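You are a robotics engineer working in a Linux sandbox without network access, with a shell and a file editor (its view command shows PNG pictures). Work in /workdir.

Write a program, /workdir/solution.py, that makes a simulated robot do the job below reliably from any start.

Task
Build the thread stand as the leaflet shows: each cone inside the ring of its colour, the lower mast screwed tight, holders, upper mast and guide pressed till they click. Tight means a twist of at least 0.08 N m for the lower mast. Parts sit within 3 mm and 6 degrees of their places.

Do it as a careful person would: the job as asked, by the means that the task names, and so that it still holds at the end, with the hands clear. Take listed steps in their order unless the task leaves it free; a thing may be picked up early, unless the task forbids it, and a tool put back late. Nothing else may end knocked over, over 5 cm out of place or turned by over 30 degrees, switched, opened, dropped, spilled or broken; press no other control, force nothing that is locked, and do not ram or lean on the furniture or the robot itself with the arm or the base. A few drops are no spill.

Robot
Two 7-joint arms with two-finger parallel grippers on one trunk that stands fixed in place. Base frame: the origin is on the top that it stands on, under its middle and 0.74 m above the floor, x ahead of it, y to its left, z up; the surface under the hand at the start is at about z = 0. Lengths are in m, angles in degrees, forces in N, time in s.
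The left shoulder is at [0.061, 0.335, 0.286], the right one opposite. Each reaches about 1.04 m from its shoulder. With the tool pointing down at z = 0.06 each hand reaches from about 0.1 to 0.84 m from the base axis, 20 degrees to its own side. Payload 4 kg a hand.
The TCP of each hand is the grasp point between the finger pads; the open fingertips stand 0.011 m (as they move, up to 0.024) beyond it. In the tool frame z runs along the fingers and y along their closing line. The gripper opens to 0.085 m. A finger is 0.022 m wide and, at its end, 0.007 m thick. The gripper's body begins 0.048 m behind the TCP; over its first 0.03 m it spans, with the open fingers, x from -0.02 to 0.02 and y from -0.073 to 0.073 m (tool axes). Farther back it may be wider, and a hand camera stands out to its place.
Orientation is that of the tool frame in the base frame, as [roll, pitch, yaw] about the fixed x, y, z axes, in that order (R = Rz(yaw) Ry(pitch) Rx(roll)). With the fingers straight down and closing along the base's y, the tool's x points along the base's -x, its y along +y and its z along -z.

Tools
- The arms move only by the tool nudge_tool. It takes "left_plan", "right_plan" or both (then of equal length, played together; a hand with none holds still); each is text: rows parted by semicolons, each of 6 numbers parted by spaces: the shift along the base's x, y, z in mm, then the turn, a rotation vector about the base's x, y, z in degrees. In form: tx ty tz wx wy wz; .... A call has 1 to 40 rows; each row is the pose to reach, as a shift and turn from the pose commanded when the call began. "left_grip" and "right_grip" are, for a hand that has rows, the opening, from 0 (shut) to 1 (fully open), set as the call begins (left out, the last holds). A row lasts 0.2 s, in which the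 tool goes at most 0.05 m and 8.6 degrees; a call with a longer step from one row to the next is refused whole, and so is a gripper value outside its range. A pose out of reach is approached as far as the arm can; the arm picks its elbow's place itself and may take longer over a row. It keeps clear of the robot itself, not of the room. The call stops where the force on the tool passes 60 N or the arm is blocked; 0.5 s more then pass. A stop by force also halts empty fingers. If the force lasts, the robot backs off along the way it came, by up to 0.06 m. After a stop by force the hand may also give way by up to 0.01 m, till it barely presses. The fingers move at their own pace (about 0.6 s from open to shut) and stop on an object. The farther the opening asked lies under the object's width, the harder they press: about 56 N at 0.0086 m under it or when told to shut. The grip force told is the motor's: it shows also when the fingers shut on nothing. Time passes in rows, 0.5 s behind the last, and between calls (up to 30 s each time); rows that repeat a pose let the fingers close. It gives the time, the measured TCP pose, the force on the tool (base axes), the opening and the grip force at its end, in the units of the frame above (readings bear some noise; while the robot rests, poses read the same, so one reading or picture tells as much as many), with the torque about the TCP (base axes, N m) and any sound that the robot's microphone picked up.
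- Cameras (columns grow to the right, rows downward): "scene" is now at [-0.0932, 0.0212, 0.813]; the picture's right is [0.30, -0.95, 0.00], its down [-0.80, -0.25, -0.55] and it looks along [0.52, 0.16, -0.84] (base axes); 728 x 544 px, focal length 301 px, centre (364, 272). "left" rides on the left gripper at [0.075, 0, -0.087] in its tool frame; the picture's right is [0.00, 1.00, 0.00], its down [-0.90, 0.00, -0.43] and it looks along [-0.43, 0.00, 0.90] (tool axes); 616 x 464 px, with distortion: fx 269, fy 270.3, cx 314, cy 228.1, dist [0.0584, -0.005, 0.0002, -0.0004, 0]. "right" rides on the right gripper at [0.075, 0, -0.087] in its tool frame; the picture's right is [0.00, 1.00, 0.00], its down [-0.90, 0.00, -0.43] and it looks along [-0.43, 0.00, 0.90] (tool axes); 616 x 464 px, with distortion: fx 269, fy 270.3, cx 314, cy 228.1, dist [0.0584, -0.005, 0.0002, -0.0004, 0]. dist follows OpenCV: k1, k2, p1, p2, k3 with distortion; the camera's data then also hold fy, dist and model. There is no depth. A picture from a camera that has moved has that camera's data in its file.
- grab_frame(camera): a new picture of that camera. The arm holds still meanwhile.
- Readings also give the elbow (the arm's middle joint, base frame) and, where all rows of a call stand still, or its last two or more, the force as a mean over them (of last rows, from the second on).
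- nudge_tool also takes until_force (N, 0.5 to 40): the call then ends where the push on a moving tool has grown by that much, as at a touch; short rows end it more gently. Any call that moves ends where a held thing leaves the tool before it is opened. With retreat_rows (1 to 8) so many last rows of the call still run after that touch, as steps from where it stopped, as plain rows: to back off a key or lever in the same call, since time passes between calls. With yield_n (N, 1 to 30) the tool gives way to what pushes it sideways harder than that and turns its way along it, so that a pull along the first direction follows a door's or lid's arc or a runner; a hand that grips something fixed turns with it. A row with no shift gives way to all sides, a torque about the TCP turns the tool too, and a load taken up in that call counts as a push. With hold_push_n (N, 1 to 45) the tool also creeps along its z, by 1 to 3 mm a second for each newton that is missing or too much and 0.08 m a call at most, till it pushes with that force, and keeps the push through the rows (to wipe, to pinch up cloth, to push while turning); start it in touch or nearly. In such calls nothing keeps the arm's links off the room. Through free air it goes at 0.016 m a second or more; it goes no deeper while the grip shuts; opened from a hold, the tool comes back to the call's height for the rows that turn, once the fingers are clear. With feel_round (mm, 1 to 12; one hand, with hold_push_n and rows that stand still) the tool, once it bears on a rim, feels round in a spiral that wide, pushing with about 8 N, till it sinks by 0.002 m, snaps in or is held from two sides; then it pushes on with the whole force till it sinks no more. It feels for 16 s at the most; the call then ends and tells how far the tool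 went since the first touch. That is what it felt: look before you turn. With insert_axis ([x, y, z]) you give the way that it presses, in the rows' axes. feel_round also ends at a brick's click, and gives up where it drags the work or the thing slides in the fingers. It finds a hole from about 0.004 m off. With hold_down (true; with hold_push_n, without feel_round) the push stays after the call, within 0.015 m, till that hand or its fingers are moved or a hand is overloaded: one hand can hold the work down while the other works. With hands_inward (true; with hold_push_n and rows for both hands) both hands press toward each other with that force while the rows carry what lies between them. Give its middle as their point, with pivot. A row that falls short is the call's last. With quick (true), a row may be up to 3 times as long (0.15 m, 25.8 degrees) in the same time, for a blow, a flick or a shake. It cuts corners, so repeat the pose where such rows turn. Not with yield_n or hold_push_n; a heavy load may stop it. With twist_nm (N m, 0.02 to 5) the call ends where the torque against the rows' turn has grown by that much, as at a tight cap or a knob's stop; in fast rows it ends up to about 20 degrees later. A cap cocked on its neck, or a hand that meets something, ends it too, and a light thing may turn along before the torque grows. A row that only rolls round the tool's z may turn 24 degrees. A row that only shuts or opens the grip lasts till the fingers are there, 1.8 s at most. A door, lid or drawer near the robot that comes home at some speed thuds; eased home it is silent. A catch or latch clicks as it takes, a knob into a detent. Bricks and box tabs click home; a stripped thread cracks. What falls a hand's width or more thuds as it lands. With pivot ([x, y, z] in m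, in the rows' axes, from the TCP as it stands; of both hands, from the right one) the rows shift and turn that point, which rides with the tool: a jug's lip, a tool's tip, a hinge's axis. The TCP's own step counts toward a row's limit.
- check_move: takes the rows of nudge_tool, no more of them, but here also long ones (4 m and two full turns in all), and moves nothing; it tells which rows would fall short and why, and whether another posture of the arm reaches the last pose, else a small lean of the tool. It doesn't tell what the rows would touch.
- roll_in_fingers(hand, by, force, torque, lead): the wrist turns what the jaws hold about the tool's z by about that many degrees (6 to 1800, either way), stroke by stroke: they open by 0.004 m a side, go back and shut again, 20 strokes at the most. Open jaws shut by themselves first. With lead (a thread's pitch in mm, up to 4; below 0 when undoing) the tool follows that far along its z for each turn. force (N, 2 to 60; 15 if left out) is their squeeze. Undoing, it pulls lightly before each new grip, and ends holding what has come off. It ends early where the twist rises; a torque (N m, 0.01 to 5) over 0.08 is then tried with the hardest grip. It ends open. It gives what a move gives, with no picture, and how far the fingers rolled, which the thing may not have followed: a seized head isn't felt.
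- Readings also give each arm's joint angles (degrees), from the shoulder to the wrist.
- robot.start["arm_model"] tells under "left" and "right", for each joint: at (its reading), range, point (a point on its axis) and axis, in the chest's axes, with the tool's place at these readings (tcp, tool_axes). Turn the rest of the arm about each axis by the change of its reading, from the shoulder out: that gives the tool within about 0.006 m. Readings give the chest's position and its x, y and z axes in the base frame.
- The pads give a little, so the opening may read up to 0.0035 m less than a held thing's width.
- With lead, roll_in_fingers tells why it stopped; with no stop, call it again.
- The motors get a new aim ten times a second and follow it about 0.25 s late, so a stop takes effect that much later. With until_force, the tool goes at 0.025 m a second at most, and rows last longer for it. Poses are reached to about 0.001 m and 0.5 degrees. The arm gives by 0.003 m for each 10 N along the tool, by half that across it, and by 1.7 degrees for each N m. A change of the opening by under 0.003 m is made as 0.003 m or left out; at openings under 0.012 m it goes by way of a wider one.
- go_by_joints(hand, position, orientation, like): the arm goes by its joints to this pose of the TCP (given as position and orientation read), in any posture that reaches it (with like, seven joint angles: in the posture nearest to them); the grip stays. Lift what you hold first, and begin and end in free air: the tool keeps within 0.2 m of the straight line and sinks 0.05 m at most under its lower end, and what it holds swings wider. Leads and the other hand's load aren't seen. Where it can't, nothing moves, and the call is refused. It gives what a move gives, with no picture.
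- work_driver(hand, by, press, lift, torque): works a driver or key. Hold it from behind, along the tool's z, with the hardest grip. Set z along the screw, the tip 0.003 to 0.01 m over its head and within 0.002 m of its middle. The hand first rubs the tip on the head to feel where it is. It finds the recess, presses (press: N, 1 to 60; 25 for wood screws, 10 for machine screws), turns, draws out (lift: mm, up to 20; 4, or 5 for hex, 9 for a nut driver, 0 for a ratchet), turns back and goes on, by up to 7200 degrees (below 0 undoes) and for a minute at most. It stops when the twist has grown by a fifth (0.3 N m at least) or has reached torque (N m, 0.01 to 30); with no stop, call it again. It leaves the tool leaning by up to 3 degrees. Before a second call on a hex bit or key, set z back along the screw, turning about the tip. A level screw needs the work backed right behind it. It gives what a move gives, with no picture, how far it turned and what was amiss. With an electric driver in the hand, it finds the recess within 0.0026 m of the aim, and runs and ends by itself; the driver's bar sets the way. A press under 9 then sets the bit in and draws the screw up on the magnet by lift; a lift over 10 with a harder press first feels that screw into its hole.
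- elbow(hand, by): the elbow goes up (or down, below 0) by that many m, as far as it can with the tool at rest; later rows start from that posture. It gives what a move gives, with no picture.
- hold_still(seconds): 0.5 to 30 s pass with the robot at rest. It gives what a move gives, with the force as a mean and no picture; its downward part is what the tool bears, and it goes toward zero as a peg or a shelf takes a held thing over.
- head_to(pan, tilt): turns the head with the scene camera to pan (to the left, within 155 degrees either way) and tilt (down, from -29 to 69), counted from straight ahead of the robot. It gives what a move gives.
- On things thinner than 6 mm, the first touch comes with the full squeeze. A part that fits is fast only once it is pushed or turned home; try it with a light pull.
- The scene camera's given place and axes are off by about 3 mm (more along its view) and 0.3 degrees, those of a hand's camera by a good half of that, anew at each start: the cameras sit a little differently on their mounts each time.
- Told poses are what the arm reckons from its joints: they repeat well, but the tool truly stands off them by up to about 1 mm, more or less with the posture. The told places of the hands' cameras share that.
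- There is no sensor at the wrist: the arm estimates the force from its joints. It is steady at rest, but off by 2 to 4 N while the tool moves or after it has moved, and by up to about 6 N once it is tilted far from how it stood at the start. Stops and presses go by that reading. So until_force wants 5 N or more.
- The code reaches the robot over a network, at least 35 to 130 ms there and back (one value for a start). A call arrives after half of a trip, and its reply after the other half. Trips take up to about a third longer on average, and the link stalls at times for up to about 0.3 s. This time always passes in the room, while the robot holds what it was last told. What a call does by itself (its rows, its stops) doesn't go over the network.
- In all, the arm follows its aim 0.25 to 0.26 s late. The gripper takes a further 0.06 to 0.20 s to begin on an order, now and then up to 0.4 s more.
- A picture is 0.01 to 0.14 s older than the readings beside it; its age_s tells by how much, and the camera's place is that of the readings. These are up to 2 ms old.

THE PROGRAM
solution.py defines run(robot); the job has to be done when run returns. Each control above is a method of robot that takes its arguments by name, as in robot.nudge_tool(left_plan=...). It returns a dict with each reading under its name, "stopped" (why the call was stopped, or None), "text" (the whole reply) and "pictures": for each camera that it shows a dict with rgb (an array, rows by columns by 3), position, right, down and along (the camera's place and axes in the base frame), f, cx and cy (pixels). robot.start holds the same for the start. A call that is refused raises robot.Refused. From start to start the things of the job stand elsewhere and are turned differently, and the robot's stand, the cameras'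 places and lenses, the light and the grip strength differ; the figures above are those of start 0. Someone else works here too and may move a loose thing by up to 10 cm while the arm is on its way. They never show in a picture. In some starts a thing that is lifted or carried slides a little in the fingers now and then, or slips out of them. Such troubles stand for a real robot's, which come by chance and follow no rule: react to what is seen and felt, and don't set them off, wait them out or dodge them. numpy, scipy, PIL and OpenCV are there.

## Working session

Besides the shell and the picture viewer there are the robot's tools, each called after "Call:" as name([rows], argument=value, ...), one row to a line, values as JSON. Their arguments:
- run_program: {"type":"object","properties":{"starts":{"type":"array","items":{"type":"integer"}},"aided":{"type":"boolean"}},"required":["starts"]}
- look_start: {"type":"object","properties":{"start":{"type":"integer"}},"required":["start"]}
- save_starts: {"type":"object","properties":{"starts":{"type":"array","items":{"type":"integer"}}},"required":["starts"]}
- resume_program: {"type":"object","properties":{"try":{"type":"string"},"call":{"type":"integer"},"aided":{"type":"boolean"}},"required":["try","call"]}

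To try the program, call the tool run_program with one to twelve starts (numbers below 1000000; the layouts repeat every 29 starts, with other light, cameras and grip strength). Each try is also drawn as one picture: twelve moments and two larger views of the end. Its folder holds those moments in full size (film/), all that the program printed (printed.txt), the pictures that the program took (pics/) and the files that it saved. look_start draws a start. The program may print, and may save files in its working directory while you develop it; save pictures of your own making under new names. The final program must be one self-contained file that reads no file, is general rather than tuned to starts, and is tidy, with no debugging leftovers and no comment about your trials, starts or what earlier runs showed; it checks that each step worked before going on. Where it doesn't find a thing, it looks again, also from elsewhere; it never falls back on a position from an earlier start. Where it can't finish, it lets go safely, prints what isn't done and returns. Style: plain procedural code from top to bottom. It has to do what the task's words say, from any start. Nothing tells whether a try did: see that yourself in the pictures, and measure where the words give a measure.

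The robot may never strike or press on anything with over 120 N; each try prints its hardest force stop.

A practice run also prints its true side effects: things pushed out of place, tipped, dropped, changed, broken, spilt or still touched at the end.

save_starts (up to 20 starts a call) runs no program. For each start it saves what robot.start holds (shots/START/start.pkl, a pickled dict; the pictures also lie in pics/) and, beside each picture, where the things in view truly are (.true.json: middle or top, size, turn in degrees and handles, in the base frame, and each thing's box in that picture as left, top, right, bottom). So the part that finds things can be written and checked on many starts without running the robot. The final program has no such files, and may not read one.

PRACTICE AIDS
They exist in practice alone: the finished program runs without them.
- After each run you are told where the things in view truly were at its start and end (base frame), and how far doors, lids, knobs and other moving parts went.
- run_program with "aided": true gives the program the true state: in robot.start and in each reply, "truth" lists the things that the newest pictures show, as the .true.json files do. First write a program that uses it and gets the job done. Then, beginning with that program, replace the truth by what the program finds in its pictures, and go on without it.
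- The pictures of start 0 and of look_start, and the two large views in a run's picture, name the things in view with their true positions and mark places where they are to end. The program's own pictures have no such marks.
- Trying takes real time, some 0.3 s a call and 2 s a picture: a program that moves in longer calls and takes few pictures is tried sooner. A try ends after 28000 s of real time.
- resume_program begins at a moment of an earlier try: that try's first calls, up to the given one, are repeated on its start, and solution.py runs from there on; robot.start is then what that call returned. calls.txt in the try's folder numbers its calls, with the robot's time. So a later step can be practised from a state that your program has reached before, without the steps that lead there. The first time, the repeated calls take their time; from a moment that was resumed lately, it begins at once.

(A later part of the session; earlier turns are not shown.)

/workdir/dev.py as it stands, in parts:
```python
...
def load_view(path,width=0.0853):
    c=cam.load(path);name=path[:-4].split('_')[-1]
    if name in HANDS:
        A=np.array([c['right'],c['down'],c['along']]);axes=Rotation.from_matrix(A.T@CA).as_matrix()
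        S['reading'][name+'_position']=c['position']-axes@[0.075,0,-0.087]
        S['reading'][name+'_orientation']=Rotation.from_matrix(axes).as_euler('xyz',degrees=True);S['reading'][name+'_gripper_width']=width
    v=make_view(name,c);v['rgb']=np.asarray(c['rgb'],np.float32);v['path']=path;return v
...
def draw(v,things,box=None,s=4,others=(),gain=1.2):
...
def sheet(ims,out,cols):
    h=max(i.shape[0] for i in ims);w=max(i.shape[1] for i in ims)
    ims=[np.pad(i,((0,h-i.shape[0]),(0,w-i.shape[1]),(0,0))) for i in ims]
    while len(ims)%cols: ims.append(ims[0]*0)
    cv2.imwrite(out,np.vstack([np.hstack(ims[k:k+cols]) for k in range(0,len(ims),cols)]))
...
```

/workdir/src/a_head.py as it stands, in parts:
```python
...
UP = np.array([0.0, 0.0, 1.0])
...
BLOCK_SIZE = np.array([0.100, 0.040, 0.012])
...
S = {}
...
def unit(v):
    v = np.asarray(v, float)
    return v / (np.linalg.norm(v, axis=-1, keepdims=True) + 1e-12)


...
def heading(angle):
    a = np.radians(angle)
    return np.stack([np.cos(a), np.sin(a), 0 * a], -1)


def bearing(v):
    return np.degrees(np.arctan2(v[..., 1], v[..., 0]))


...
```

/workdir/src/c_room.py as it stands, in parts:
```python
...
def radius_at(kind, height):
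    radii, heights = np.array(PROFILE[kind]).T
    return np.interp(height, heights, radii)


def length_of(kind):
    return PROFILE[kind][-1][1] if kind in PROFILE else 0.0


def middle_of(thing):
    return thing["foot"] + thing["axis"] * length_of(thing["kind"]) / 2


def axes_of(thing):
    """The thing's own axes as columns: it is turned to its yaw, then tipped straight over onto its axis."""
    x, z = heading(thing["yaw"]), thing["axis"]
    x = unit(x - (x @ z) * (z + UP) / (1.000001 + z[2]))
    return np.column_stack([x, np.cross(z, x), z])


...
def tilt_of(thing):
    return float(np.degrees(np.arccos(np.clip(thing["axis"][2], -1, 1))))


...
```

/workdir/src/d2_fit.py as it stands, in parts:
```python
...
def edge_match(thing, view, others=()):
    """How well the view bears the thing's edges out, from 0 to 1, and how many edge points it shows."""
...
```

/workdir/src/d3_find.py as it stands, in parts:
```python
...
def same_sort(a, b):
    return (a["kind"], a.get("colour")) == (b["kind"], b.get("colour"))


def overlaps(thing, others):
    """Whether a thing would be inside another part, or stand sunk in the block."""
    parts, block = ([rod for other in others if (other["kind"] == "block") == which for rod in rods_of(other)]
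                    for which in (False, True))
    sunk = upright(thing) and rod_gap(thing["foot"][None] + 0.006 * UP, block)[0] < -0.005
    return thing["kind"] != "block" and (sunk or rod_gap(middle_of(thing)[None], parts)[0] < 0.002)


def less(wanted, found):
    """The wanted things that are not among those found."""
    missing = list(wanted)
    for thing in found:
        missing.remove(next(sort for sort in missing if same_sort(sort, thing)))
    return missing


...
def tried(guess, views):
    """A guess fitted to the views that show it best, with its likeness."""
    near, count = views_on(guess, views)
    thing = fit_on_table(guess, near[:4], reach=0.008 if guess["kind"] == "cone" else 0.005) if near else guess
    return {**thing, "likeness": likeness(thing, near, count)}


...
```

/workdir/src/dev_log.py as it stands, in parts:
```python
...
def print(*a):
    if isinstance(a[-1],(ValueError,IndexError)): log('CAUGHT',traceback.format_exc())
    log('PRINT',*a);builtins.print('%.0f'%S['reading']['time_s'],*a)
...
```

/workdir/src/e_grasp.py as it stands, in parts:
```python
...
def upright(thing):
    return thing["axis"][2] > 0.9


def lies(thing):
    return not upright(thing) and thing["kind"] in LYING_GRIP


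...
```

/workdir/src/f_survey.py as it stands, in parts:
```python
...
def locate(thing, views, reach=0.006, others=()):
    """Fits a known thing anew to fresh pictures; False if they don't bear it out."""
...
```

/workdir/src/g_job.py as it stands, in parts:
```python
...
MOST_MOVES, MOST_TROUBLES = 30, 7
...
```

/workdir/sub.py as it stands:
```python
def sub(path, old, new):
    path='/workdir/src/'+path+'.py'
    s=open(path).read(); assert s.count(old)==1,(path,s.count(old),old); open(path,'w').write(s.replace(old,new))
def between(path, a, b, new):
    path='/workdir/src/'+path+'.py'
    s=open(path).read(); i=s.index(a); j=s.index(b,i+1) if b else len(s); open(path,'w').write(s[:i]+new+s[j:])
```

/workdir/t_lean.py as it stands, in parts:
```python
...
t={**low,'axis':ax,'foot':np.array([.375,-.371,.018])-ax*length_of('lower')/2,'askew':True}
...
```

View /workdir/tmp/a.png

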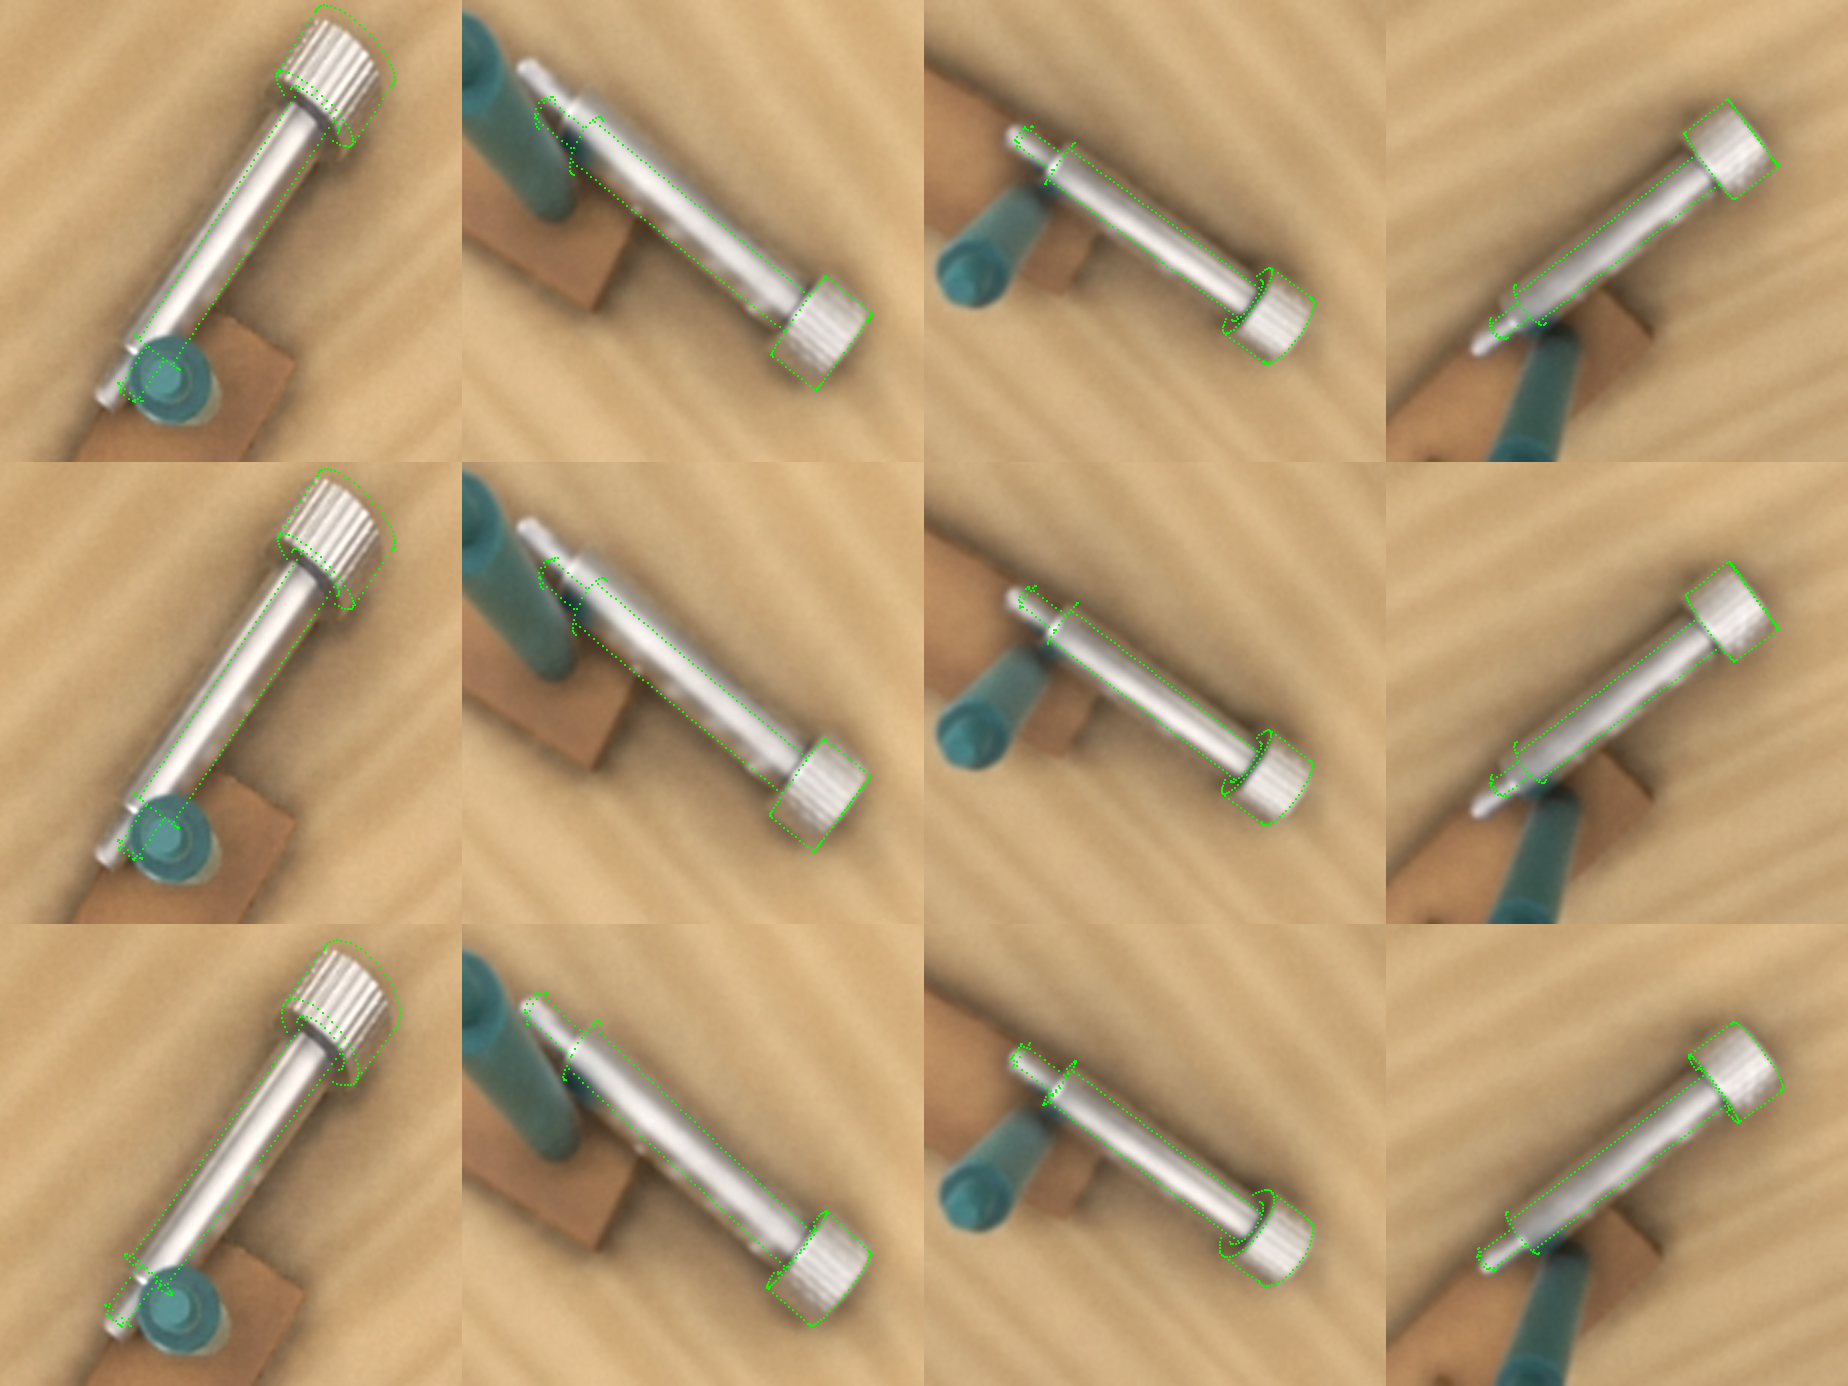

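```bash
cd /workdir; ls -d runs/*/pics; grep -h "locate lower.*tilt [89]" runs/0[23]*/log.txt | awk '{print $5,$6}' | sort | tr '\n' ' '; echo; grep -H "SURVEY.*'lower'" runs/0[23]*/log.txt | sed -E "s/.*runs\/([^/]*).*SURVEY.*\('lower', ([0-9.]+), '[^']*', '([a-z]*)'.*/\1:\2\3/" | tr '\n' ' '; echo; grep -H "locate lower False" runs/*/log.txt | cut -c1-170; cat src/d1_camera.py
```

```text
runs/002_start1/pics
runs/033_start2927/pics
False 0.29 True 0.34 True 0.36 True 0.36 True 0.37 True 0.37 True 0.38 True 0.38 True 0.38 True 0.38 True 0.38 True 0.39 True 0.40 True 0.40 True 0.41 True 0.41 True 0.41 True 0.42 True 0.42 True 0.42 True 0.43 True 0.44 True 0.44 True 0.44 True 0.44 True 0.45 True 0.45 True 0.45 True 0.45 True 0.45 True 0.45 True 0.45 True 0.46 True 0.46 True 0.46 True 0.46 True 0.46 True 0.46 True 0.47 True 0.47 True 0.47 True 0.47 True 0.47 True 0.47 True 0.47 True 0.48 True 0.48 True 0.48 True 0.48 True 0.48 True 0.49 True 0.49 True 0.49 True 0.49 True 0.49 True 0.49 True 0.50 True 0.50 True 0.50 True 0.50 True 0.50 True 0.51 True 0.51 True 0.51 True 0.51 True 0.52 True 0.52 True 0.52 True 0.52 True 0.52 True 0.52 True 0.53 True 0.53 True 0.53 True 0.53 True 0.53 True 0.54 True 0.54 True 0.54 True 0.55 True 0.55 True 0.55 True 0.56 True 0.57 True 0.57 True 0.57 True 0.58 True 0.58 True 0.58 True 0.59 True 0.59 True 0.59 True 0.59 True 0.60 True 0.60 True 0.61 True 0.62 True 0.63 True 0.64 True 0.64 True 0.65 True 0.66 
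020_start13:0.57lying 020_start14:0.51lying 020_start15:0.6lying 020_start16:0.53lying 020_start17:0.54lying 020_start17:0.54lying 021_start18:0.6lying 021_start19:0.65lying 021_start20:0.46lying 021_start20:0.41lying 021_start21:0.59lying 021_start22:0.54lying 022_start22:0.54lying 022_start23:0.52lying 022_start24:0.58lying 022_start25:0.48lying 022_start25:0.52lying 022_start26:0.52lying 023_start22:0.59lying 023_start24:0.61lying 023_start27:0.53lying 023_start28:0.6lying 023_start7:0.59lying 023_start7:0.52lying 024_start32:0.55lying 024_start38:0.58lying 024_start43:0.58lying 024_start48:0.62lying 024_start48:0.48lying 025_start29:0.64lying 025_start30:0.62lying 025_start30:0.46 025_start31:0.58lying 025_start31:0.65lying 025_start33:0.58lying 025_start35:0.55lying 025_start35:0.61lying 030_start30:0.63lying 030_start30:0.66lying 030_start36:0.58lying 030_start40:0.63lying 030_start49:0.63lying 030_start50:0.56lying 031_start1007:0.66lying 031_start1019:0.66lying 031_start1019:0.63lying 033_start2927:0.43lying 033_start2927:0.53lying 
runs/016_start8/log.txt: 415 #185   locate lower False 0.06 d[0.0 0.0 0.0] e[0.4 -37.4 39.3] tilt 0/93
runs/021_start20/log.txt: 126 #54   locate lower False 0.29 d[0.0 0.0 0.0] e[1.7 0.0 -5.8] tilt 92/84
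runs/021_start22/log.txt: 121 #64   locate lower False 0.07 d[0.0 0.0 0.0] e[18.2 -386.6 777.4] tilt 0/92
runs/021_start22/log.txt: 129 #69   locate lower False 0.06 d[0.0 0.0 0.0] e[18.2 -388.6 779.4] tilt 0/93
runs/031_start1019/log.txt: 327 #158   locate lower False 0.13 d[0.0 0.0 0.0] e[-0.7 0.4 -0.7]


# ---------------------------------------------------------------- pictures

# Colours are taken as log(red / green), called warm, and log(green / blue), called sallow.
WOOD_COLOUR = (0.18, 0.31)


def lattice(*ranges):
    return np.stack(np.meshgrid(*ranges, indexing="ij"), -1).reshape(-1, len(ranges))


def aim_camera(view):
    """Sets the view's place and axes from the told ones and what is known of the camera's mount."""
    mount = S["mount"][view["camera"]]
    view["position"] = view["told position"] + mount[:3] @ view["told axes"]
    view["axes"] = turn_matrix(mount[3:]) @ view["told axes"]


def project(view, points):
    """Pixel column, row and depth of points."""
    local = (points - view["position"].astype(points.dtype)) @ view["axes"].T.astype(points.dtype)
    depth = np.maximum(local[..., 2], 0.01)
    x, y = local[..., 0] / depth, local[..., 1] / depth
    k1, k2, p1, p2, k3 = view["dist"]
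    r2 = np.minimum(x * x + y * y, 3)
    gain = 1 + r2 * (k1 + r2 * (k2 + r2 * k3))
    return (view["cx"] + view["f"] * (x * gain + 2 * p1 * x * y + p2 * (r2 + 2 * x * x)),
            view["cy"] + view["fy"] * (y * gain + 2 * p2 * x * y + p1 * (r2 + 2 * y * y)), depth)


def pixels(view, points):
    return np.stack(project(view, points)[:2], -1)


def sample(image, u, v):
    """The image at these places, and 0 outside it."""
    shape, count = np.shape(u), np.size(u)
    maps = [np.resize(np.clip(a, -9, 9999).astype(np.float32), (count // 1024 + 1, 1024)) for a in (u, v)]
    values = cv2.remap(image, *maps, cv2.INTER_LINEAR, borderMode=cv2.BORDER_CONSTANT)
    return values.reshape(-1, *image.shape[2:])[:count].reshape(*shape, *image.shape[2:])


def ramp(values, low, high):
    return np.clip((values - low) / (high - low), 0, 1).astype(np.float32)


def disk(radius):
    return cv2.getStructuringElement(cv2.MORPH_ELLIPSE, (2 * radius + 1, 2 * radius + 1))


def fill_hull(mask, view, points, value=1):
    hull = cv2.convexHull(np.round(np.clip(pixels(view, np.asarray(points, float)), -3000, 3000)).astype(np.int32))
    cv2.fillConvexPoly(mask, hull, value)


def fill_rods(mask, view, rods, margin):
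    for a, b, radius in rods:
        axes = axes_of({"axis": unit(b - a), "yaw": 0.0})
        rim = (radius + margin) * heading(np.arange(0, 360, 15)) @ axes.T
        if project(view, a)[2] > 0.1:
            fill_hull(mask, view, np.vstack([a + rim - margin * axes[:, 2], b + rim + margin * axes[:, 2]]))


def gripper_mask(view, p, axes, width):
    """The pixels that the hand's own fingers cover."""
    mask, tip, half = np.zeros(view["rgb"].shape[:2], np.uint8), fingertip(width), width / 2
    pad = [(half - 0.001, tip), (half + 0.007, tip), (half + 0.015, tip - 0.038), (half - 0.001, tip - 0.038)]
    inner = [(half + 0.001, tip - 0.038), (half + 0.015, tip - 0.035), (half + 0.018, tip - 0.044), (0.024, -0.085),
             (0.007, -0.085)]
    outer = [(half + 0.010, tip - 0.042), (half + 0.029, tip - 0.040), (0.064 + 0.16 * width, -0.061 - 0.2 * width),
             (0.03, -0.085)]
    palm = [(0, -0.048), (0.03, -0.048), (0.04, -0.085), (0, -0.085)]
    for corners, depth in ((pad, 0.0115), (inner, 0.017), (outer, 0.014), (palm, 0.012)):
        for side in (-1, 1):
            fill_hull(mask, view, [p + axes @ (x, side * y, z) for y, z in corners for x in (-depth, depth)])
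    return cv2.dilate(mask, disk(2)) > 0


def table_colour(view, rgb, warm, sallow):
    """The commonest colour in the work area that is near to what this camera has shown of the table so far."""
    plan = lattice(np.arange(0.0, 0.7, 0.004), np.arange(-0.7, 0.7, 0.004), [0.0])
    if "base" in S:
        out = np.linalg.norm(plan - S["base"]["foot"], axis=1)
        plan = plan[(out > BASE_RADIUS + 0.02) & (out < 0.45)]
    warm, sallow, light, shown = sample(np.dstack([warm, sallow, rgb.max(-1), view["open"]]),
                                        *project(view, plan)[:2]).T
    likely = (shown > 0.99) & (light > 60) & (light < 250)
    earlier = S["table colours"][view["camera"]]
    usual = np.median(earlier or [WOOD_COLOUR], 0)
    steps = 0.01 * (np.arange(-7, 8) if len(earlier) >= 3 else np.arange(-15, 16))
    counts = np.histogram2d(warm[likely] - usual[0], sallow[likely] - usual[1], [steps, steps])[0]
    counts = ndimage.gaussian_filter(counts, 1.5)
    peak = np.array(np.unravel_index(counts.argmax(), counts.shape))
    if counts.sum() < 300 or peak.min() == 0 or peak.max() == len(counts) - 1:
        return usual
    earlier.append(usual + steps[peak] + 0.005)
    return earlier[-1]


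def colour_classes(view):
    """How much each pixel looks like each material, judged against the colour of the table."""
    rgb = cv2.GaussianBlur(view["rgb"], (0, 0), 0.7)
    red, green, blue = np.log(rgb + 6).transpose(2, 0, 1)
    usual = np.float32(table_colour(view, rgb, red - green, green - blue))
    warm, sallow = red - green - usual[0], green - blue - usual[1]
    warm = np.where(rgb[..., 0] > 250, np.maximum(warm, 0), warm)
    glare = ramp(rgb[..., 1], 246, 252) * ramp(rgb[..., 2], 234, 224)
    sallow = sallow * (1 - glare) + np.maximum(sallow, 0) * glare
    table = ramp(abs(warm), 0.15, 0.11) * ramp(sallow, -0.15, -0.10) * ramp(sallow, 0.24, 0.16) * view["open"]
    small = cv2.resize(np.dstack([table, table * green]), None, fx=0.125, fy=0.125, interpolation=cv2.INTER_AREA)
    small = cv2.GaussianBlur(small, (0, 0), 3) + 0.01 * small.mean((0, 1)) + 1e-6
    light = green - cv2.resize(small[..., 1] / small[..., 0], green.shape[::-1])
    grey = ramp(sallow, -0.11, -0.19) * ramp(sallow, -0.52, -0.42) * ramp(warm, -0.33, -0.26) * ramp(warm, 0.15, 0.05)
    leafy = sallow - 0.3 * warm
    view["class"] = {
        "warm": np.clip(warm, -0.5, 0.5), "sallow": np.clip(sallow, -0.7, 0.5),
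        "table": table, "lit": ramp(light, -0.55, -0.35), "grey": grey, "washed": ramp(rgb[..., 1], 246, 252),
        "dark": grey * ramp(light, -0.25, -0.5), "pale": grey * ramp(light, -0.9, -0.55),
        "red": ramp(warm, 0.15, 0.35) * ramp(sallow, 0.02, -0.08),
        "blue": ramp(sallow, -0.38, -0.5) * ramp(leafy, -0.3, -0.38),
        "yellow": ramp(sallow, 0.14, 0.3) * ramp(abs(warm), 0.35, 0.25),
        "teal": ramp(warm, -0.26, -0.36) * ramp(leafy, 0.03, -0.02) * ramp(leafy, -0.33, -0.25),
        "mat": ramp(warm, -0.26, -0.36) * ramp(leafy, -0.01, 0.03),
        "wood": (ramp(warm + 0.4 * sallow, 0.05, 0.11) * ramp(warm, 0.3, 0.22)
                 * ramp(sallow, -0.08, -0.02) * ramp(sallow, 0.3, 0.2))}


def edge_maps(view):
    """For each pixel, the direction of its edge as a doubled angle, weighted by how sure the edge is."""
    tone = np.sqrt(view["rgb"] + 4)
    view["tone"] = cv2.GaussianBlur(tone + 1.2 * (tone - tone.mean(-1, keepdims=True)), (0, 0), 0.7)
    gx, gy = (cv2.Sobel(view["tone"], -1, dx, 1 - dx, scale=0.125) for dx in (1, 0))
    xx, xy, yy = (gx * gx).sum(-1), (gx * gy).sum(-1), (gy * gy).sum(-1)
    view["edges"] = np.dstack([xx - yy, 2 * xy]) * (view["open"] / (xx + yy + 0.12))[..., None]


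def dazzled(picture):
    """Whether a camera takes in so much light that the table is as white to it as paper."""
    rgb = np.asarray(picture["rgb"])
    return bool((rgb[:len(rgb) // 2].min(-1) > 240).mean() > 0.55)


def make_view(camera, picture):
    """A picture with its camera's data and the maps of colours and edges made from it."""
    view = {"camera": camera, "rgb": np.asarray(picture["rgb"], np.float32),
            "told position": np.array(picture["position"], float),
            "told axes": np.array([picture["right"], picture["down"], picture["along"]], float),
            "f": float(picture["f"]), "fy": float(picture.get("fy", picture["f"])),
            "cx": float(picture["cx"]), "cy": float(picture["cy"]),
            "dist": [float(k) for k in picture.get("dist", [0] * 5)]}
    aim_camera(view)
    view["open"] = np.ones(view["rgb"].shape[:2], np.float32)
    if camera in HANDS:
        view["tool"] = measured(camera)
        view["open"][gripper_mask(view, *view["tool"], opening(camera))] = 0
    colour_classes(view)
    edge_maps(view)
    mark_bulk(view)
    del view["rgb"]
    view["class"] = {name: image.astype(np.float16) for name, image in view["class"].items()}
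    return view


def snap(camera):
    return make_view(camera, S["robot"].grab_frame(camera=camera)["pictures"][camera])
```

```bash
cd /workdir; python3 - <<'E'
from sub import sub
sub('d3_find','''def find_things(views, wanted, known, trials):''','''def propped(thing, block):
    """A part that lies so that it would pass through the peg block, tipped up to rest on it; else None."""
    length = length_of(thing["kind"])
    heights = np.linspace(0, length, 50)
    spine = thing["foot"] + heights[:, None] * thing["axis"]
    over = np.all(abs((spine - block["foot"]) @ axes_of(block))[:, :2] < BLOCK_SIZE[:2] / 2 + 0.002, 1)
    levels, slopes = radius_at(thing["kind"], heights) + BLOCK_SIZE[2] * over, np.linspace(-0.4, 0.4, 161)
    if not np.any(over & (levels > spine[:, 2] + 0.004)):
        return None
    feet = (levels - slopes[:, None] * heights).max(1)
    lowest = (feet + 0.4 * length * slopes).argmin()
    return {**thing, "foot": np.r_[thing["foot"][:2], feet[lowest]], "askew": True,
            "axis": unit(heading(bearing(thing["axis"])) + slopes[lowest] * UP)}


def proof_asked(thing):
    """The share of the usual proof that a thing can give: a bright mast that lies mirrors the table."""
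    return 0.8 if thing["kind"] == "lower" and not upright(thing) else 1.0


def find_things(views, wanted, known, trials):''')
sub('d3_find','''        for thing in trials:
            if (any(same_sort(w, thing) for w in missing) and thing["likeness"] > (0.5 if "place" in thing else 0.4)
                    and not overlaps(thing, found + built * ("place" not in thing))):
                found.append(thing)
                missing = less(wanted, found)
''','''        for thing in trials:
            plain = thing["likeness"] > (0.5 if "place" in thing else 0.4) * proof_asked(thing)
            if (plain and any(same_sort(w, thing) for w in missing)
                    and not overlaps(thing, found + built * ("place" not in thing))):
                raised_up = [propped(thing, block) for block in found if block["kind"] == "block" and lies(thing)]
                found.append(tried(raised_up[0], views) if any(raised_up) else thing)
                missing = less(wanted, found)
''')
sub('f_survey','if match < 0.33 or points < 25:','if match < 0.33 * proof_asked(thing) or points < 25:')
sub('g_job','MOST_MOVES, MOST_TROUBLES = 30, 7','MOST_MOVES, MOST_TROUBLES = 30, 10')
E
cat >> t_lean.py <<'E'
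p=propped(low,blk);print('propped',middle_of(p),tilt_of(p));p=tried(p,V);print(middle_of(p),tilt_of(p),p['likeness'])
V2=[load_view(x) for x in P if x.split('/')[-1] in('114_left.png','117_left.png')]
S['things']=[t for t in S['things'] if t['kind'] not in('lower','upper')]+[p]
print(locate(p,V2[:1],0.008),middle_of(p),tilt_of(p),edge_match(p,V2[0]))
print(locate(p,V2,0.003),middle_of(p),tilt_of(p),edge_match(p,V2[1]))
sheet([draw(v,[p],s=3) for v in V2],'tmp/a.png',2)
E
python3 t_lean.py | tail -4; cat src/dev_survey.py; cat build.sh
```

```text
propped [ 0.3754 -0.3749  0.0177] 83.43980359943525
[ 0.3758 -0.3729  0.0172] 83.3411684420812 0.4094647391718691
True [ 0.3757 -0.37    0.0173] 83.32471015428617 (0.46368524578135756, 320)
True [ 0.3756 -0.3701  0.0176] 83.2495832269228 (0.5081487191599277, 331)
import json
def snap(c):
    r=S['robot'].grab_frame(camera=c);S['jl'].append((c[0],S['reading'].get(c+'_joint angles',[0]*7)[2],round(S['reading']['time_s'])))
    S['log'].append(r['truth'])
def run(robot):
    S.update(robot=robot,reading=dict(robot.start),parked={h:False for h in HANDS},things=[],jl=[],log=[robot.start['truth']])
    read_arm_model(robot.start);S['aim']={h:measured(h) for h in HANDS}
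    occ=np.zeros(GRID_SHAPE,bool);occ[:,:,:27]=True
    S['room']=ndimage.distance_transform_edt(~occ)*CELL-CELL/2-ndimage.distance_transform_edt(occ)*CELL
    c=np.array([t for t in robot.start['truth'] if t['name']=='thread stand base'][0]['centre'])*[1,1,0]
    t0=time.time()
    park('left');park('right');snap('scene')
    ang=bearing(c)+np.arange(30,390,60)
    look_over([c]+[c+0.33*heading(a) for a in ang],[bearing(c)]+list(ang),[0.33,0.37])
    json.dump(S['log'],open('truth.json','w'));print('real',time.time()-t0)
#!/bin/bash
cd /workdir/src && cat a_head.py b_arm.py c_room.py d1_camera.py d2_fit.py d3_find.py d4_fallen.py e_grasp.py f_survey.py g_job.py > ../solution.py
for f in "$@"; do cat $f.py >> ../solution.py; done
cd .. && python3 -m py_compile solution.py && wc -l solution.py
```

```bash
cd /workdir; python3 - <<'E'
from sub import sub
sub('d3_find','''def propped(thing, block):
    """A part that lies so that it would pass through the peg block, tipped up to rest on it; else None."""
    length = length_of(thing["kind"])
''','''def propped(thing, block, views):
    """A lying part as it is; or, if it would pass through the peg block, tipped up to rest on it and fitted anew."""
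    length = length_of(thing["kind"])
''')
sub('d3_find','''        return None
    feet = (levels''','''        return thing
    feet = (levels''')
sub('d3_find','''    return {**thing, "foot": np.r_[thing["foot"][:2], feet[lowest]], "askew": True,
            "axis": unit(heading(bearing(thing["axis"])) + slopes[lowest] * UP)}
''','''    return tried({**thing, "foot": np.r_[thing["foot"][:2], feet[lowest]], "askew": True,
                  "axis": unit(heading(bearing(thing["axis"])) + slopes[lowest] * UP)}, views)
''')
sub('d3_find','''                raised_up = [propped(thing, block) for block in found if block["kind"] == "block" and lies(thing)]
                found.append(tried(raised_up[0], views) if any(raised_up) else thing)
''','''                block = next((other for other in found if other["kind"] == "block"), None)
                found.append(propped(thing, block, views) if block and lies(thing) else thing)
''')
E
grep -n "def propped" -A 62 src/d3_find.py; cat > src/dev_first.py <<'E'

_left=left_to_do
def left_to_do(): return [] if S['built'] else _left()
E
./build.sh dev_log dev_first; python3 wrap.py
```

```text
247:def propped(thing, block, views):
248-    """A lying part as it is; or, if it would pass through the peg block, tipped up to rest on it and fitted anew."""
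249-    length = length_of(thing["kind"])
250-    heights = np.linspace(0, length, 50)
251-    spine = thing["foot"] + heights[:, None] * thing["axis"]
252-    over = np.all(abs((spine - block["foot"]) @ axes_of(block))[:, :2] < BLOCK_SIZE[:2] / 2 + 0.002, 1)
253-    levels, slopes = radius_at(thing["kind"], heights) + BLOCK_SIZE[2] * over, np.linspace(-0.4, 0.4, 161)
254-    if not np.any(over & (levels > spine[:, 2] + 0.004)):
255-        return thing
256-    feet = (levels - slopes[:, None] * heights).max(1)
257-    lowest = (feet + 0.4 * length * slopes).argmin()
258-    return tried({**thing, "foot": np.r_[thing["foot"][:2], feet[lowest]], "askew": True,
259-                  "axis": unit(heading(bearing(thing["axis"])) + slopes[lowest] * UP)}, views)
260-
261-
262-def proof_asked(thing):
263-    """The share of the usual proof that a thing can give: a bright mast that lies mirrors the table."""
264-    return 0.8 if thing["kind"] == "lower" and not upright(thing) else 1.0
265-
266-
267-def find_things(views, wanted, known, trials):
268-    """As many of the wanted things as the views show, and the likeliest places of the others.
269-    Some are known already, and some places have been tried."""
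270-    grid = plan_grid(S["base"]["foot"], 0.6)
271-    layers = {level: layer(views, grid, level, MATERIALS, "plain")
272-              for level in {level for _, levels in LOOKS.values() for level in levels}}
273-    ground = np.max([sample(view["bare"].astype(np.float32), *project(view, grid)[:2]) for view in views], 0)
274-    out = np.linalg.norm(grid - S["base"]["foot"], axis=-1)
275-    free = ramp(cv2.blur(np.maximum(ground, out < BASE_RADIUS).astype(np.float32), (41, 41)), 0.15, 0.5) * (out > 0.02)
276-    found, missing, trials, built = list(known), less(wanted, known), list(trials), built_parts(S["base"])
277-    for lying in (False, True):
278-        for sort in sorts_among(missing):
279-            for flat in (False, True) if sort["kind"] == "lower" and not lying else (lying,):
280-                for guess in guesses(sort, flat, layers, grid, free) if not flat or sort["kind"] in LYING_GRIP else []:
281-                    trials.append(tried({**guess, "foot": guess["foot"] + floor_under(middle_of(guess)) * UP}, views))
282-        trials.sort(key=lambda thing: (thing["kind"] != "block", -thing["likeness"]))
283-        for thing in trials:
284-            plain = thing["likeness"] > (0.5 if "place" in thing else 0.4) * proof_asked(thing)
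285-            if (plain and any(same_sort(w, thing) for w in missing)
286-                    and not overlaps(thing, found + built * ("place" not in thing))):
287-                block = next((other for other in found if other["kind"] == "block"), None)
288-                found.append(propped(thing, block, views) if block and lies(thing) else thing)
289-                missing = less(wanted, found)
290-    doubts = []
291-    for thing in trials:
292-        sought = any(same_sort(w, thing) and w["kind"] != "block" for w in missing)
293-        if (sought and len(doubts) <= len(missing) and thing["likeness"] > 0.08
294-                and not overlaps(thing, found + built + doubts)):
295-            doubts.append(thing)
296-    return found, doubts
297-
298-
299-def find_leaflets(views):
300-    """The leaflets on their easels that are not yet known, from their footprints in the map and their edges."""
301-    offsets = lattice(*[CELL * np.arange(-27, 28)] * 2, [0]).reshape(55, 55, 3)
302-    bare, yaws = S["seen"][:, :, 0].astype(np.float32), np.arange(0, 180, 3)
303-    gaps = [np.maximum(abs(offsets @ heading(yaw)) - 0.21, abs(offsets @ heading(yaw + 90)) - 0.0965) for yaw in yaws]
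304-    scores = np.array([contrast(bare, gap, (0.01, 0.025), (-1, 0.003), 8) for gap in gaps])
305-    found, near = [], np.linspace(-1, 1, 13)
306-    freedoms = freedoms_of(((1, 0, 0), 0.016), ((0, 1, 0), 0.016), (UP, 3))
307-    for cell in peaks(scores.max(0), 4, 0.03):
308-        foot, yaw = (GRID_LOW + CELL * np.r_[cell, 0]) * [1, 1, 0], yaws[scores[(slice(None), *cell)].argmax()]
309-        nearest = views[:1] + sorted(views[1:], key=lambda view: np.linalg.norm((view["position"] - foot)[:2]))[:5]
2396 solution.py
```

```bash
cd /workdir; python3 - <<'E'
from sub import sub
sub('d3_find','''    if not np.any(over & (levels > spine[:, 2] + 0.004)):''','''    if abs(thing["axis"][2]) > 0.5 or not np.any(over & (levels > spine[:, 2] + 0.004)):''')
E
./build.sh dev_log dev_first; python3 -c "print([s%29 for s in (2961,2978,2985,2982,2964)])"
```

```text
2396 solution.py
[3, 20, 27, 24, 6]
```

Call:
run_program(starts=[2961,2978,2985,2982,2964], aided=true)

```text
start 2961: the program ran to its end; ended at 412 s after 134 calls; force stops 0; side effects: none; picture: runs/034_start2961/film.png
truly, at the start (base frame, m): thread stand base middle [0.283, -0.137, 0.034], turned -91.0 degrees; cone cup middle [0.319, 0.129, 0.006], turned -60.0 degrees; red thread cone middle [0.361, -0.461, 0.05], turned 55.0 degrees; cone cup middle [0.133, 0.045, 0.006], turned -134.0 degrees; blue thread cone middle [0.453, -0.479, 0.05], turned 29.0 degrees; cone cup middle [0.341, 0.023, 0.006], turned -104.0 degrees; yellow thread cone middle [0.159, -0.365, 0.05], turned -85.0 degrees; cone holder middle [0.235, 0.143, 0.02], turned -155.0 degrees; cone holder middle [0.146, 0.189, 0.02], turned 107.0 degrees; cone holder middle [0.407, 0.211, 0.02], turned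 -49.0 degrees; lower mast middle [0.385, -0.358, 0.016], turned -102.0 degrees; upper mast middle [0.336, -0.346, 0.055], turned -80.0 degrees; thread guide middle [0.357, 0.342, 0.011], turned 70.0 degrees; music box leaflet middle [0.586, 0.215, 0.133], turned 90.0 degrees; thread stand leaflet middle [0.615, -0.232, 0.133], turned -90.0 degrees; peg block middle [0.332, -0.318, 0.011], turned -80.0 degrees
truly, at the end (base frame, m): thread stand base middle [0.282, -0.137, 0.034], turned -91.0 degrees; cone cup middle [0.319, 0.129, 0.006], turned -60.0 degrees; red thread cone middle [0.361, -0.461, 0.05], turned 55.0 degrees; cone cup middle [0.133, 0.045, 0.006], turned -134.0 degrees; blue thread cone middle [0.453, -0.479, 0.05], turned 29.0 degrees; cone cup middle [0.341, 0.023, 0.006], turned -104.0 degrees; yellow thread cone middle [0.159, -0.365, 0.05], turned -85.0 degrees; cone holder middle [0.235, 0.143, 0.02], turned -155.0 degrees; cone holder middle [0.146, 0.189, 0.02], turned 107.0 degrees; cone holder middle [0.407, 0.211, 0.02], turned -49.0 degrees; lower mast middle [0.282, -0.137, 0.066], turned 108.0 degrees; upper mast middle [0.251, 0.041, 0.043], turned -19.0 degrees; thread guide middle [0.357, 0.342, 0.011], turned 70.0 degrees; small yellow t-shirt middle [0.176, -0.79, 0.034], its own corners (two of the hem, then the upper outer ends) [[0.08, -0.825, 0.007], [0.17, -0.831, 0.003], [0.245, -0.861, 0.002], [0.143, -0.695, 0.002]], the middle of its top edge [0.277, -0.753, 0.01], 23% lying open
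412 The stand is built.

start 2978: the program ran to its end; ended at 360 s after 111 calls; force stops 0; side effects: none; picture: runs/034_start2978/film.png
truly, at the start (base frame, m): thread stand base middle [0.4, 0.15, 0.034], turned 180.0 degrees; cone cup middle [0.583, 0.265, 0.006], turned -170.0 degrees; red thread cone middle [0.234, 0.411, 0.05], turned -81.0 degrees; cone cup middle [0.573, 0.113, 0.006], turned -134.0 degrees; blue thread cone middle [0.11, 0.014, 0.05], turned -42.0 degrees; cone cup middle [0.571, 0.015, 0.006], turned -12.0 degrees; yellow thread cone middle [0.211, -0.024, 0.05], turned 13.0 degrees; cone holder middle [0.657, 0.137, 0.02], turned -29.0 degrees; cone holder middle [0.738, 0.301, 0.02], turned 7.0 degrees; cone holder middle [0.676, 0.048, 0.02], turned 137.0 degrees; lower mast middle [0.21, 0.166, 0.017], turned -157.0 degrees; upper mast middle [0.168, 0.109, 0.055], turned -164.0 degrees; thread guide middle [0.805, 0.143, 0.011], turned -122.0 degrees; thread stand leaflet middle [0.299, -0.173, 0.133], turned 179.0 degrees; new comb middle [0.405, -0.324, 0.016], turned 0.0 degrees; peg block middle [0.195, 0.116, 0.011], turned -164.0 degrees
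truly, at the end (base frame, m): thread stand base middle [0.4, 0.15, 0.034], turned 180.0 degrees; cone cup middle [0.583, 0.265, 0.006], turned -170.0 degrees; red thread cone middle [0.234, 0.411, 0.05], turned -81.0 degrees; cone cup middle [0.573, 0.113, 0.006], turned -134.0 degrees; blue thread cone middle [0.11, 0.014, 0.05], turned -42.0 degrees; cone cup middle [0.571, 0.015, 0.006], turned -12.0 degrees; yellow thread cone middle [0.211, -0.024, 0.05], turned 13.0 degrees; cone holder middle [0.657, 0.137, 0.02], turned -29.0 degrees; cone holder middle [0.738, 0.301, 0.02], turned 7.0 degrees; cone holder middle [0.676, 0.048, 0.02], turned 137.0 degrees; lower mast middle [0.4, 0.15, 0.066], turned -75.0 degrees; upper mast middle [0.168, 0.109, 0.055], turned -164.0 degrees; thread guide middle [0.805, 0.143, 0.011], turned -122.0 degrees; motor middle [-0.115, -0.31, 0.018], turned 0.0 degrees; receiver middle [-0.058, -0.305, 0.009], turned 0.0 degrees
360 The stand is built.

start 2985: the program ran to its end; ended at 413 s after 132 calls; force stops 0; side effects: none; picture: runs/034_start2985/film.png
truly, at the start (base frame, m): thread stand base middle [0.325, -0.09, 0.034], turned -91.0 degrees; cone cup middle [0.109, -0.016, 0.006], turned -118.0 degrees; red thread cone middle [0.202, -0.488, 0.05], turned 69.0 degrees; cone cup middle [0.318, 0.1, 0.006], turned -111.0 degrees; blue thread cone middle [0.24, -0.259, 0.05], turned -55.0 degrees; cone cup middle [0.427, 0.124, 0.006], turned -48.0 degrees; yellow thread cone middle [0.191, -0.347, 0.05], turned 32.0 degrees; cone holder middle [0.18, 0.194, 0.02], turned -51.0 degrees; cone holder middle [0.299, 0.199, 0.02], turned -164.0 degrees; cone holder middle [0.216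, 0.06, 0.02], turned -123.0 degrees; lower mast middle [0.376, -0.371, 0.018], turned -155.0 degrees; upper mast middle [0.355, -0.34, 0.055], turned -75.0 degrees; thread guide middle [0.3, 0.335, 0.011], turned 122.0 degrees; thread stand leaflet middle [0.595, -0.24, 0.133], turned -97.0 degrees; music box leaflet middle [0.586, 0.265, 0.133], turned 90.0 degrees; peg block middle [0.348, -0.313, 0.011], turned -75.0 degrees
truly, at the end (base frame, m): thread stand base middle [0.325, -0.09, 0.034], turned -91.0 degrees; cone cup middle [0.109, -0.016, 0.006], turned -118.0 degrees; red thread cone middle [0.202, -0.488, 0.05], turned 69.0 degrees; cone cup middle [0.318, 0.1, 0.006], turned -111.0 degrees; blue thread cone middle [0.24, -0.259, 0.05], turned -55.0 degrees; cone cup middle [0.427, 0.124, 0.006], turned -48.0 degrees; yellow thread cone middle [0.191, -0.347, 0.05], turned 32.0 degrees; cone holder middle [0.18, 0.194, 0.02], turned -51.0 degrees; cone holder middle [0.299, 0.199, 0.02], turned -164.0 degrees; cone holder middle [0.216, 0.06, 0.02], turned -123.0 degrees; lower mast middle [0.325, -0.09, 0.066], turned 70.0 degrees; upper mast middle [0.121, -0.147, 0.043], turned -5.0 degrees; thread guide middle [0.3, 0.335, 0.011], turned 122.0 degrees; small yellow t-shirt middle [0.176, -0.74, 0.034], its own corners (two of the hem, then the upper outer ends) [[0.08, -0.775, 0.007], [0.17, -0.781, 0.003], [0.245, -0.811, 0.002], [0.143, -0.645, 0.002]], the middle of its top edge [0.277, -0.703, 0.01], 23% lying open
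413 The stand is built.

start 2982: the program ran to its end; ended at 511 s after 197 calls; force stops 0; side effects: none; picture: runs/034_start2982/film.png
truly, at the start (base frame, m): thread stand base middle [0.3, 0.45, 0.034], turned -90.0 degrees; cone cup middle [0.088, 0.485, 0.006], turned -98.0 degrees; red thread cone middle [0.274, 0.234, 0.05], turned 98.0 degrees; cone cup middle [0.327, 0.637, 0.006], turned 104.0 degrees; blue thread cone middle [0.1, 0.219, 0.05], turned -28.0 degrees; cone cup middle [0.415, 0.638, 0.006], turned -8.0 degrees; yellow thread cone middle [0.171, 0.09, 0.05], turned -74.0 degrees; cone holder middle [0.177, 0.656, 0.02], turned -174.0 degrees; cone holder middle [0.364, 0.752, 0.02], turned -74.0 degrees; cone holder middle [0.329, 0.849, 0.02], turned 123.0 degrees; lower mast middle [0.404, 0.209, 0.01], turned 131.0 degrees; upper mast middle [0.343, 0.194, 0.055], turned -92.0 degrees; thread guide middle [0.173, 0.886, 0.011], turned 55.0 degrees; peg block middle [0.344, 0.222, 0.011], turned -92.0 degrees; main shaft middle [0.628, -0.02, 0.06], turned 90.0 degrees; upper rotor middle [0.565, -0.125, 0.007], turned 90.0 degrees
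truly, at the end (base frame, m): thread stand base middle [0.3, 0.45, 0.034], turned -90.0 degrees; cone cup middle [0.088, 0.485, 0.006], turned -98.0 degrees; red thread cone middle [0.274, 0.234, 0.05], turned 98.0 degrees; cone cup middle [0.327, 0.637, 0.006], turned 104.0 degrees; blue thread cone middle [0.1, 0.219, 0.05], turned -28.0 degrees; cone cup middle [0.415, 0.638, 0.006], turned -8.0 degrees; yellow thread cone middle [0.171, 0.09, 0.05], turned -74.0 degrees; cone holder middle [0.177, 0.656, 0.02], turned -174.0 degrees; cone holder middle [0.364, 0.752, 0.02], turned -74.0 degrees; cone holder middle [0.329, 0.849, 0.02], turned 123.0 degrees; lower mast middle [0.3, 0.45, 0.066], turned 0.0 degrees; upper mast middle [0.343, 0.194, 0.055], turned -92.0 degrees; thread guide middle [0.173, 0.886, 0.011], turned 55.0 degrees
142 Trouble: the right hand was stopped on its way: stopped in row 1 (right hand): the held thing left the tool; the commanded pose is now the measured one
511 The stand is built.

start 2964: the program ran to its end; ended at 410 s after 134 calls; force stops 0; side effects: none; picture: runs/034_start2964/film.png
truly, at the start (base frame, m): thread stand base middle [0.327, -0.097, 0.034], turned -92.0 degrees; cone cup middle [0.106, -0.027, 0.006], turned -62.0 degrees; red thread cone middle [0.199, -0.275, 0.05], turned 60.0 degrees; cone cup middle [0.312, 0.098, 0.006], turned -153.0 degrees; cone cup middle [0.429, 0.077, 0.006], turned -92.0 degrees; yellow thread cone middle [0.336, -0.406, 0.05], turned 106.0 degrees; cone holder middle [0.095, 0.179, 0.02], turned 114.0 degrees; cone holder middle [0.216, 0.1, 0.02], turned -118.0 degrees; cone holder middle [0.442, 0.205, 0.02], turned 97.0 degrees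; lower mast middle [0.419, -0.349, 0.01], turned -42.0 degrees; upper mast middle [0.384, -0.32, 0.055], turned -91.0 degrees; thread guide middle [0.268, 0.363, 0.011], turned -151.0 degrees; music box leaflet middle [0.586, 0.265, 0.133], turned 90.0 degrees; thread stand leaflet middle [0.586, -0.187, 0.133], turned -91.0 degrees; peg block middle [0.385, -0.292, 0.011], turned -91.0 degrees
truly, at the end (base frame, m): thread stand base middle [0.327, -0.097, 0.034], turned -92.0 degrees; cone cup middle [0.106, -0.027, 0.006], turned -62.0 degrees; red thread cone middle [0.199, -0.275, 0.05], turned 60.0 degrees; cone cup middle [0.312, 0.098, 0.006], turned -153.0 degrees; blue thread cone middle [0.179, -0.448, 0.05], turned -67.0 degrees; cone cup middle [0.429, 0.077, 0.006], turned -92.0 degrees; yellow thread cone middle [0.336, -0.406, 0.05], turned 106.0 degrees; cone holder middle [0.095, 0.179, 0.02], turned 114.0 degrees; cone holder middle [0.216, 0.1, 0.02], turned -118.0 degrees; cone holder middle [0.442, 0.205, 0.02], turned 97.0 degrees; lower mast middle [0.327, -0.097, 0.066], turned -101.0 degrees; upper mast middle [0.384, -0.32, 0.055], turned -91.0 degrees; thread guide middle [0.268, 0.363, 0.011], turned -151.0 degrees; small yellow t-shirt middle [0.176, -0.74, 0.034], its own corners (two of the hem, then the upper outer ends) [[0.08, -0.775, 0.007], [0.17, -0.781, 0.003], [0.245, -0.811, 0.002], [0.143, -0.645, 0.002]], the middle of its top edge [0.277, -0.703, 0.01], 23% lying open
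410 The stand is built.
```

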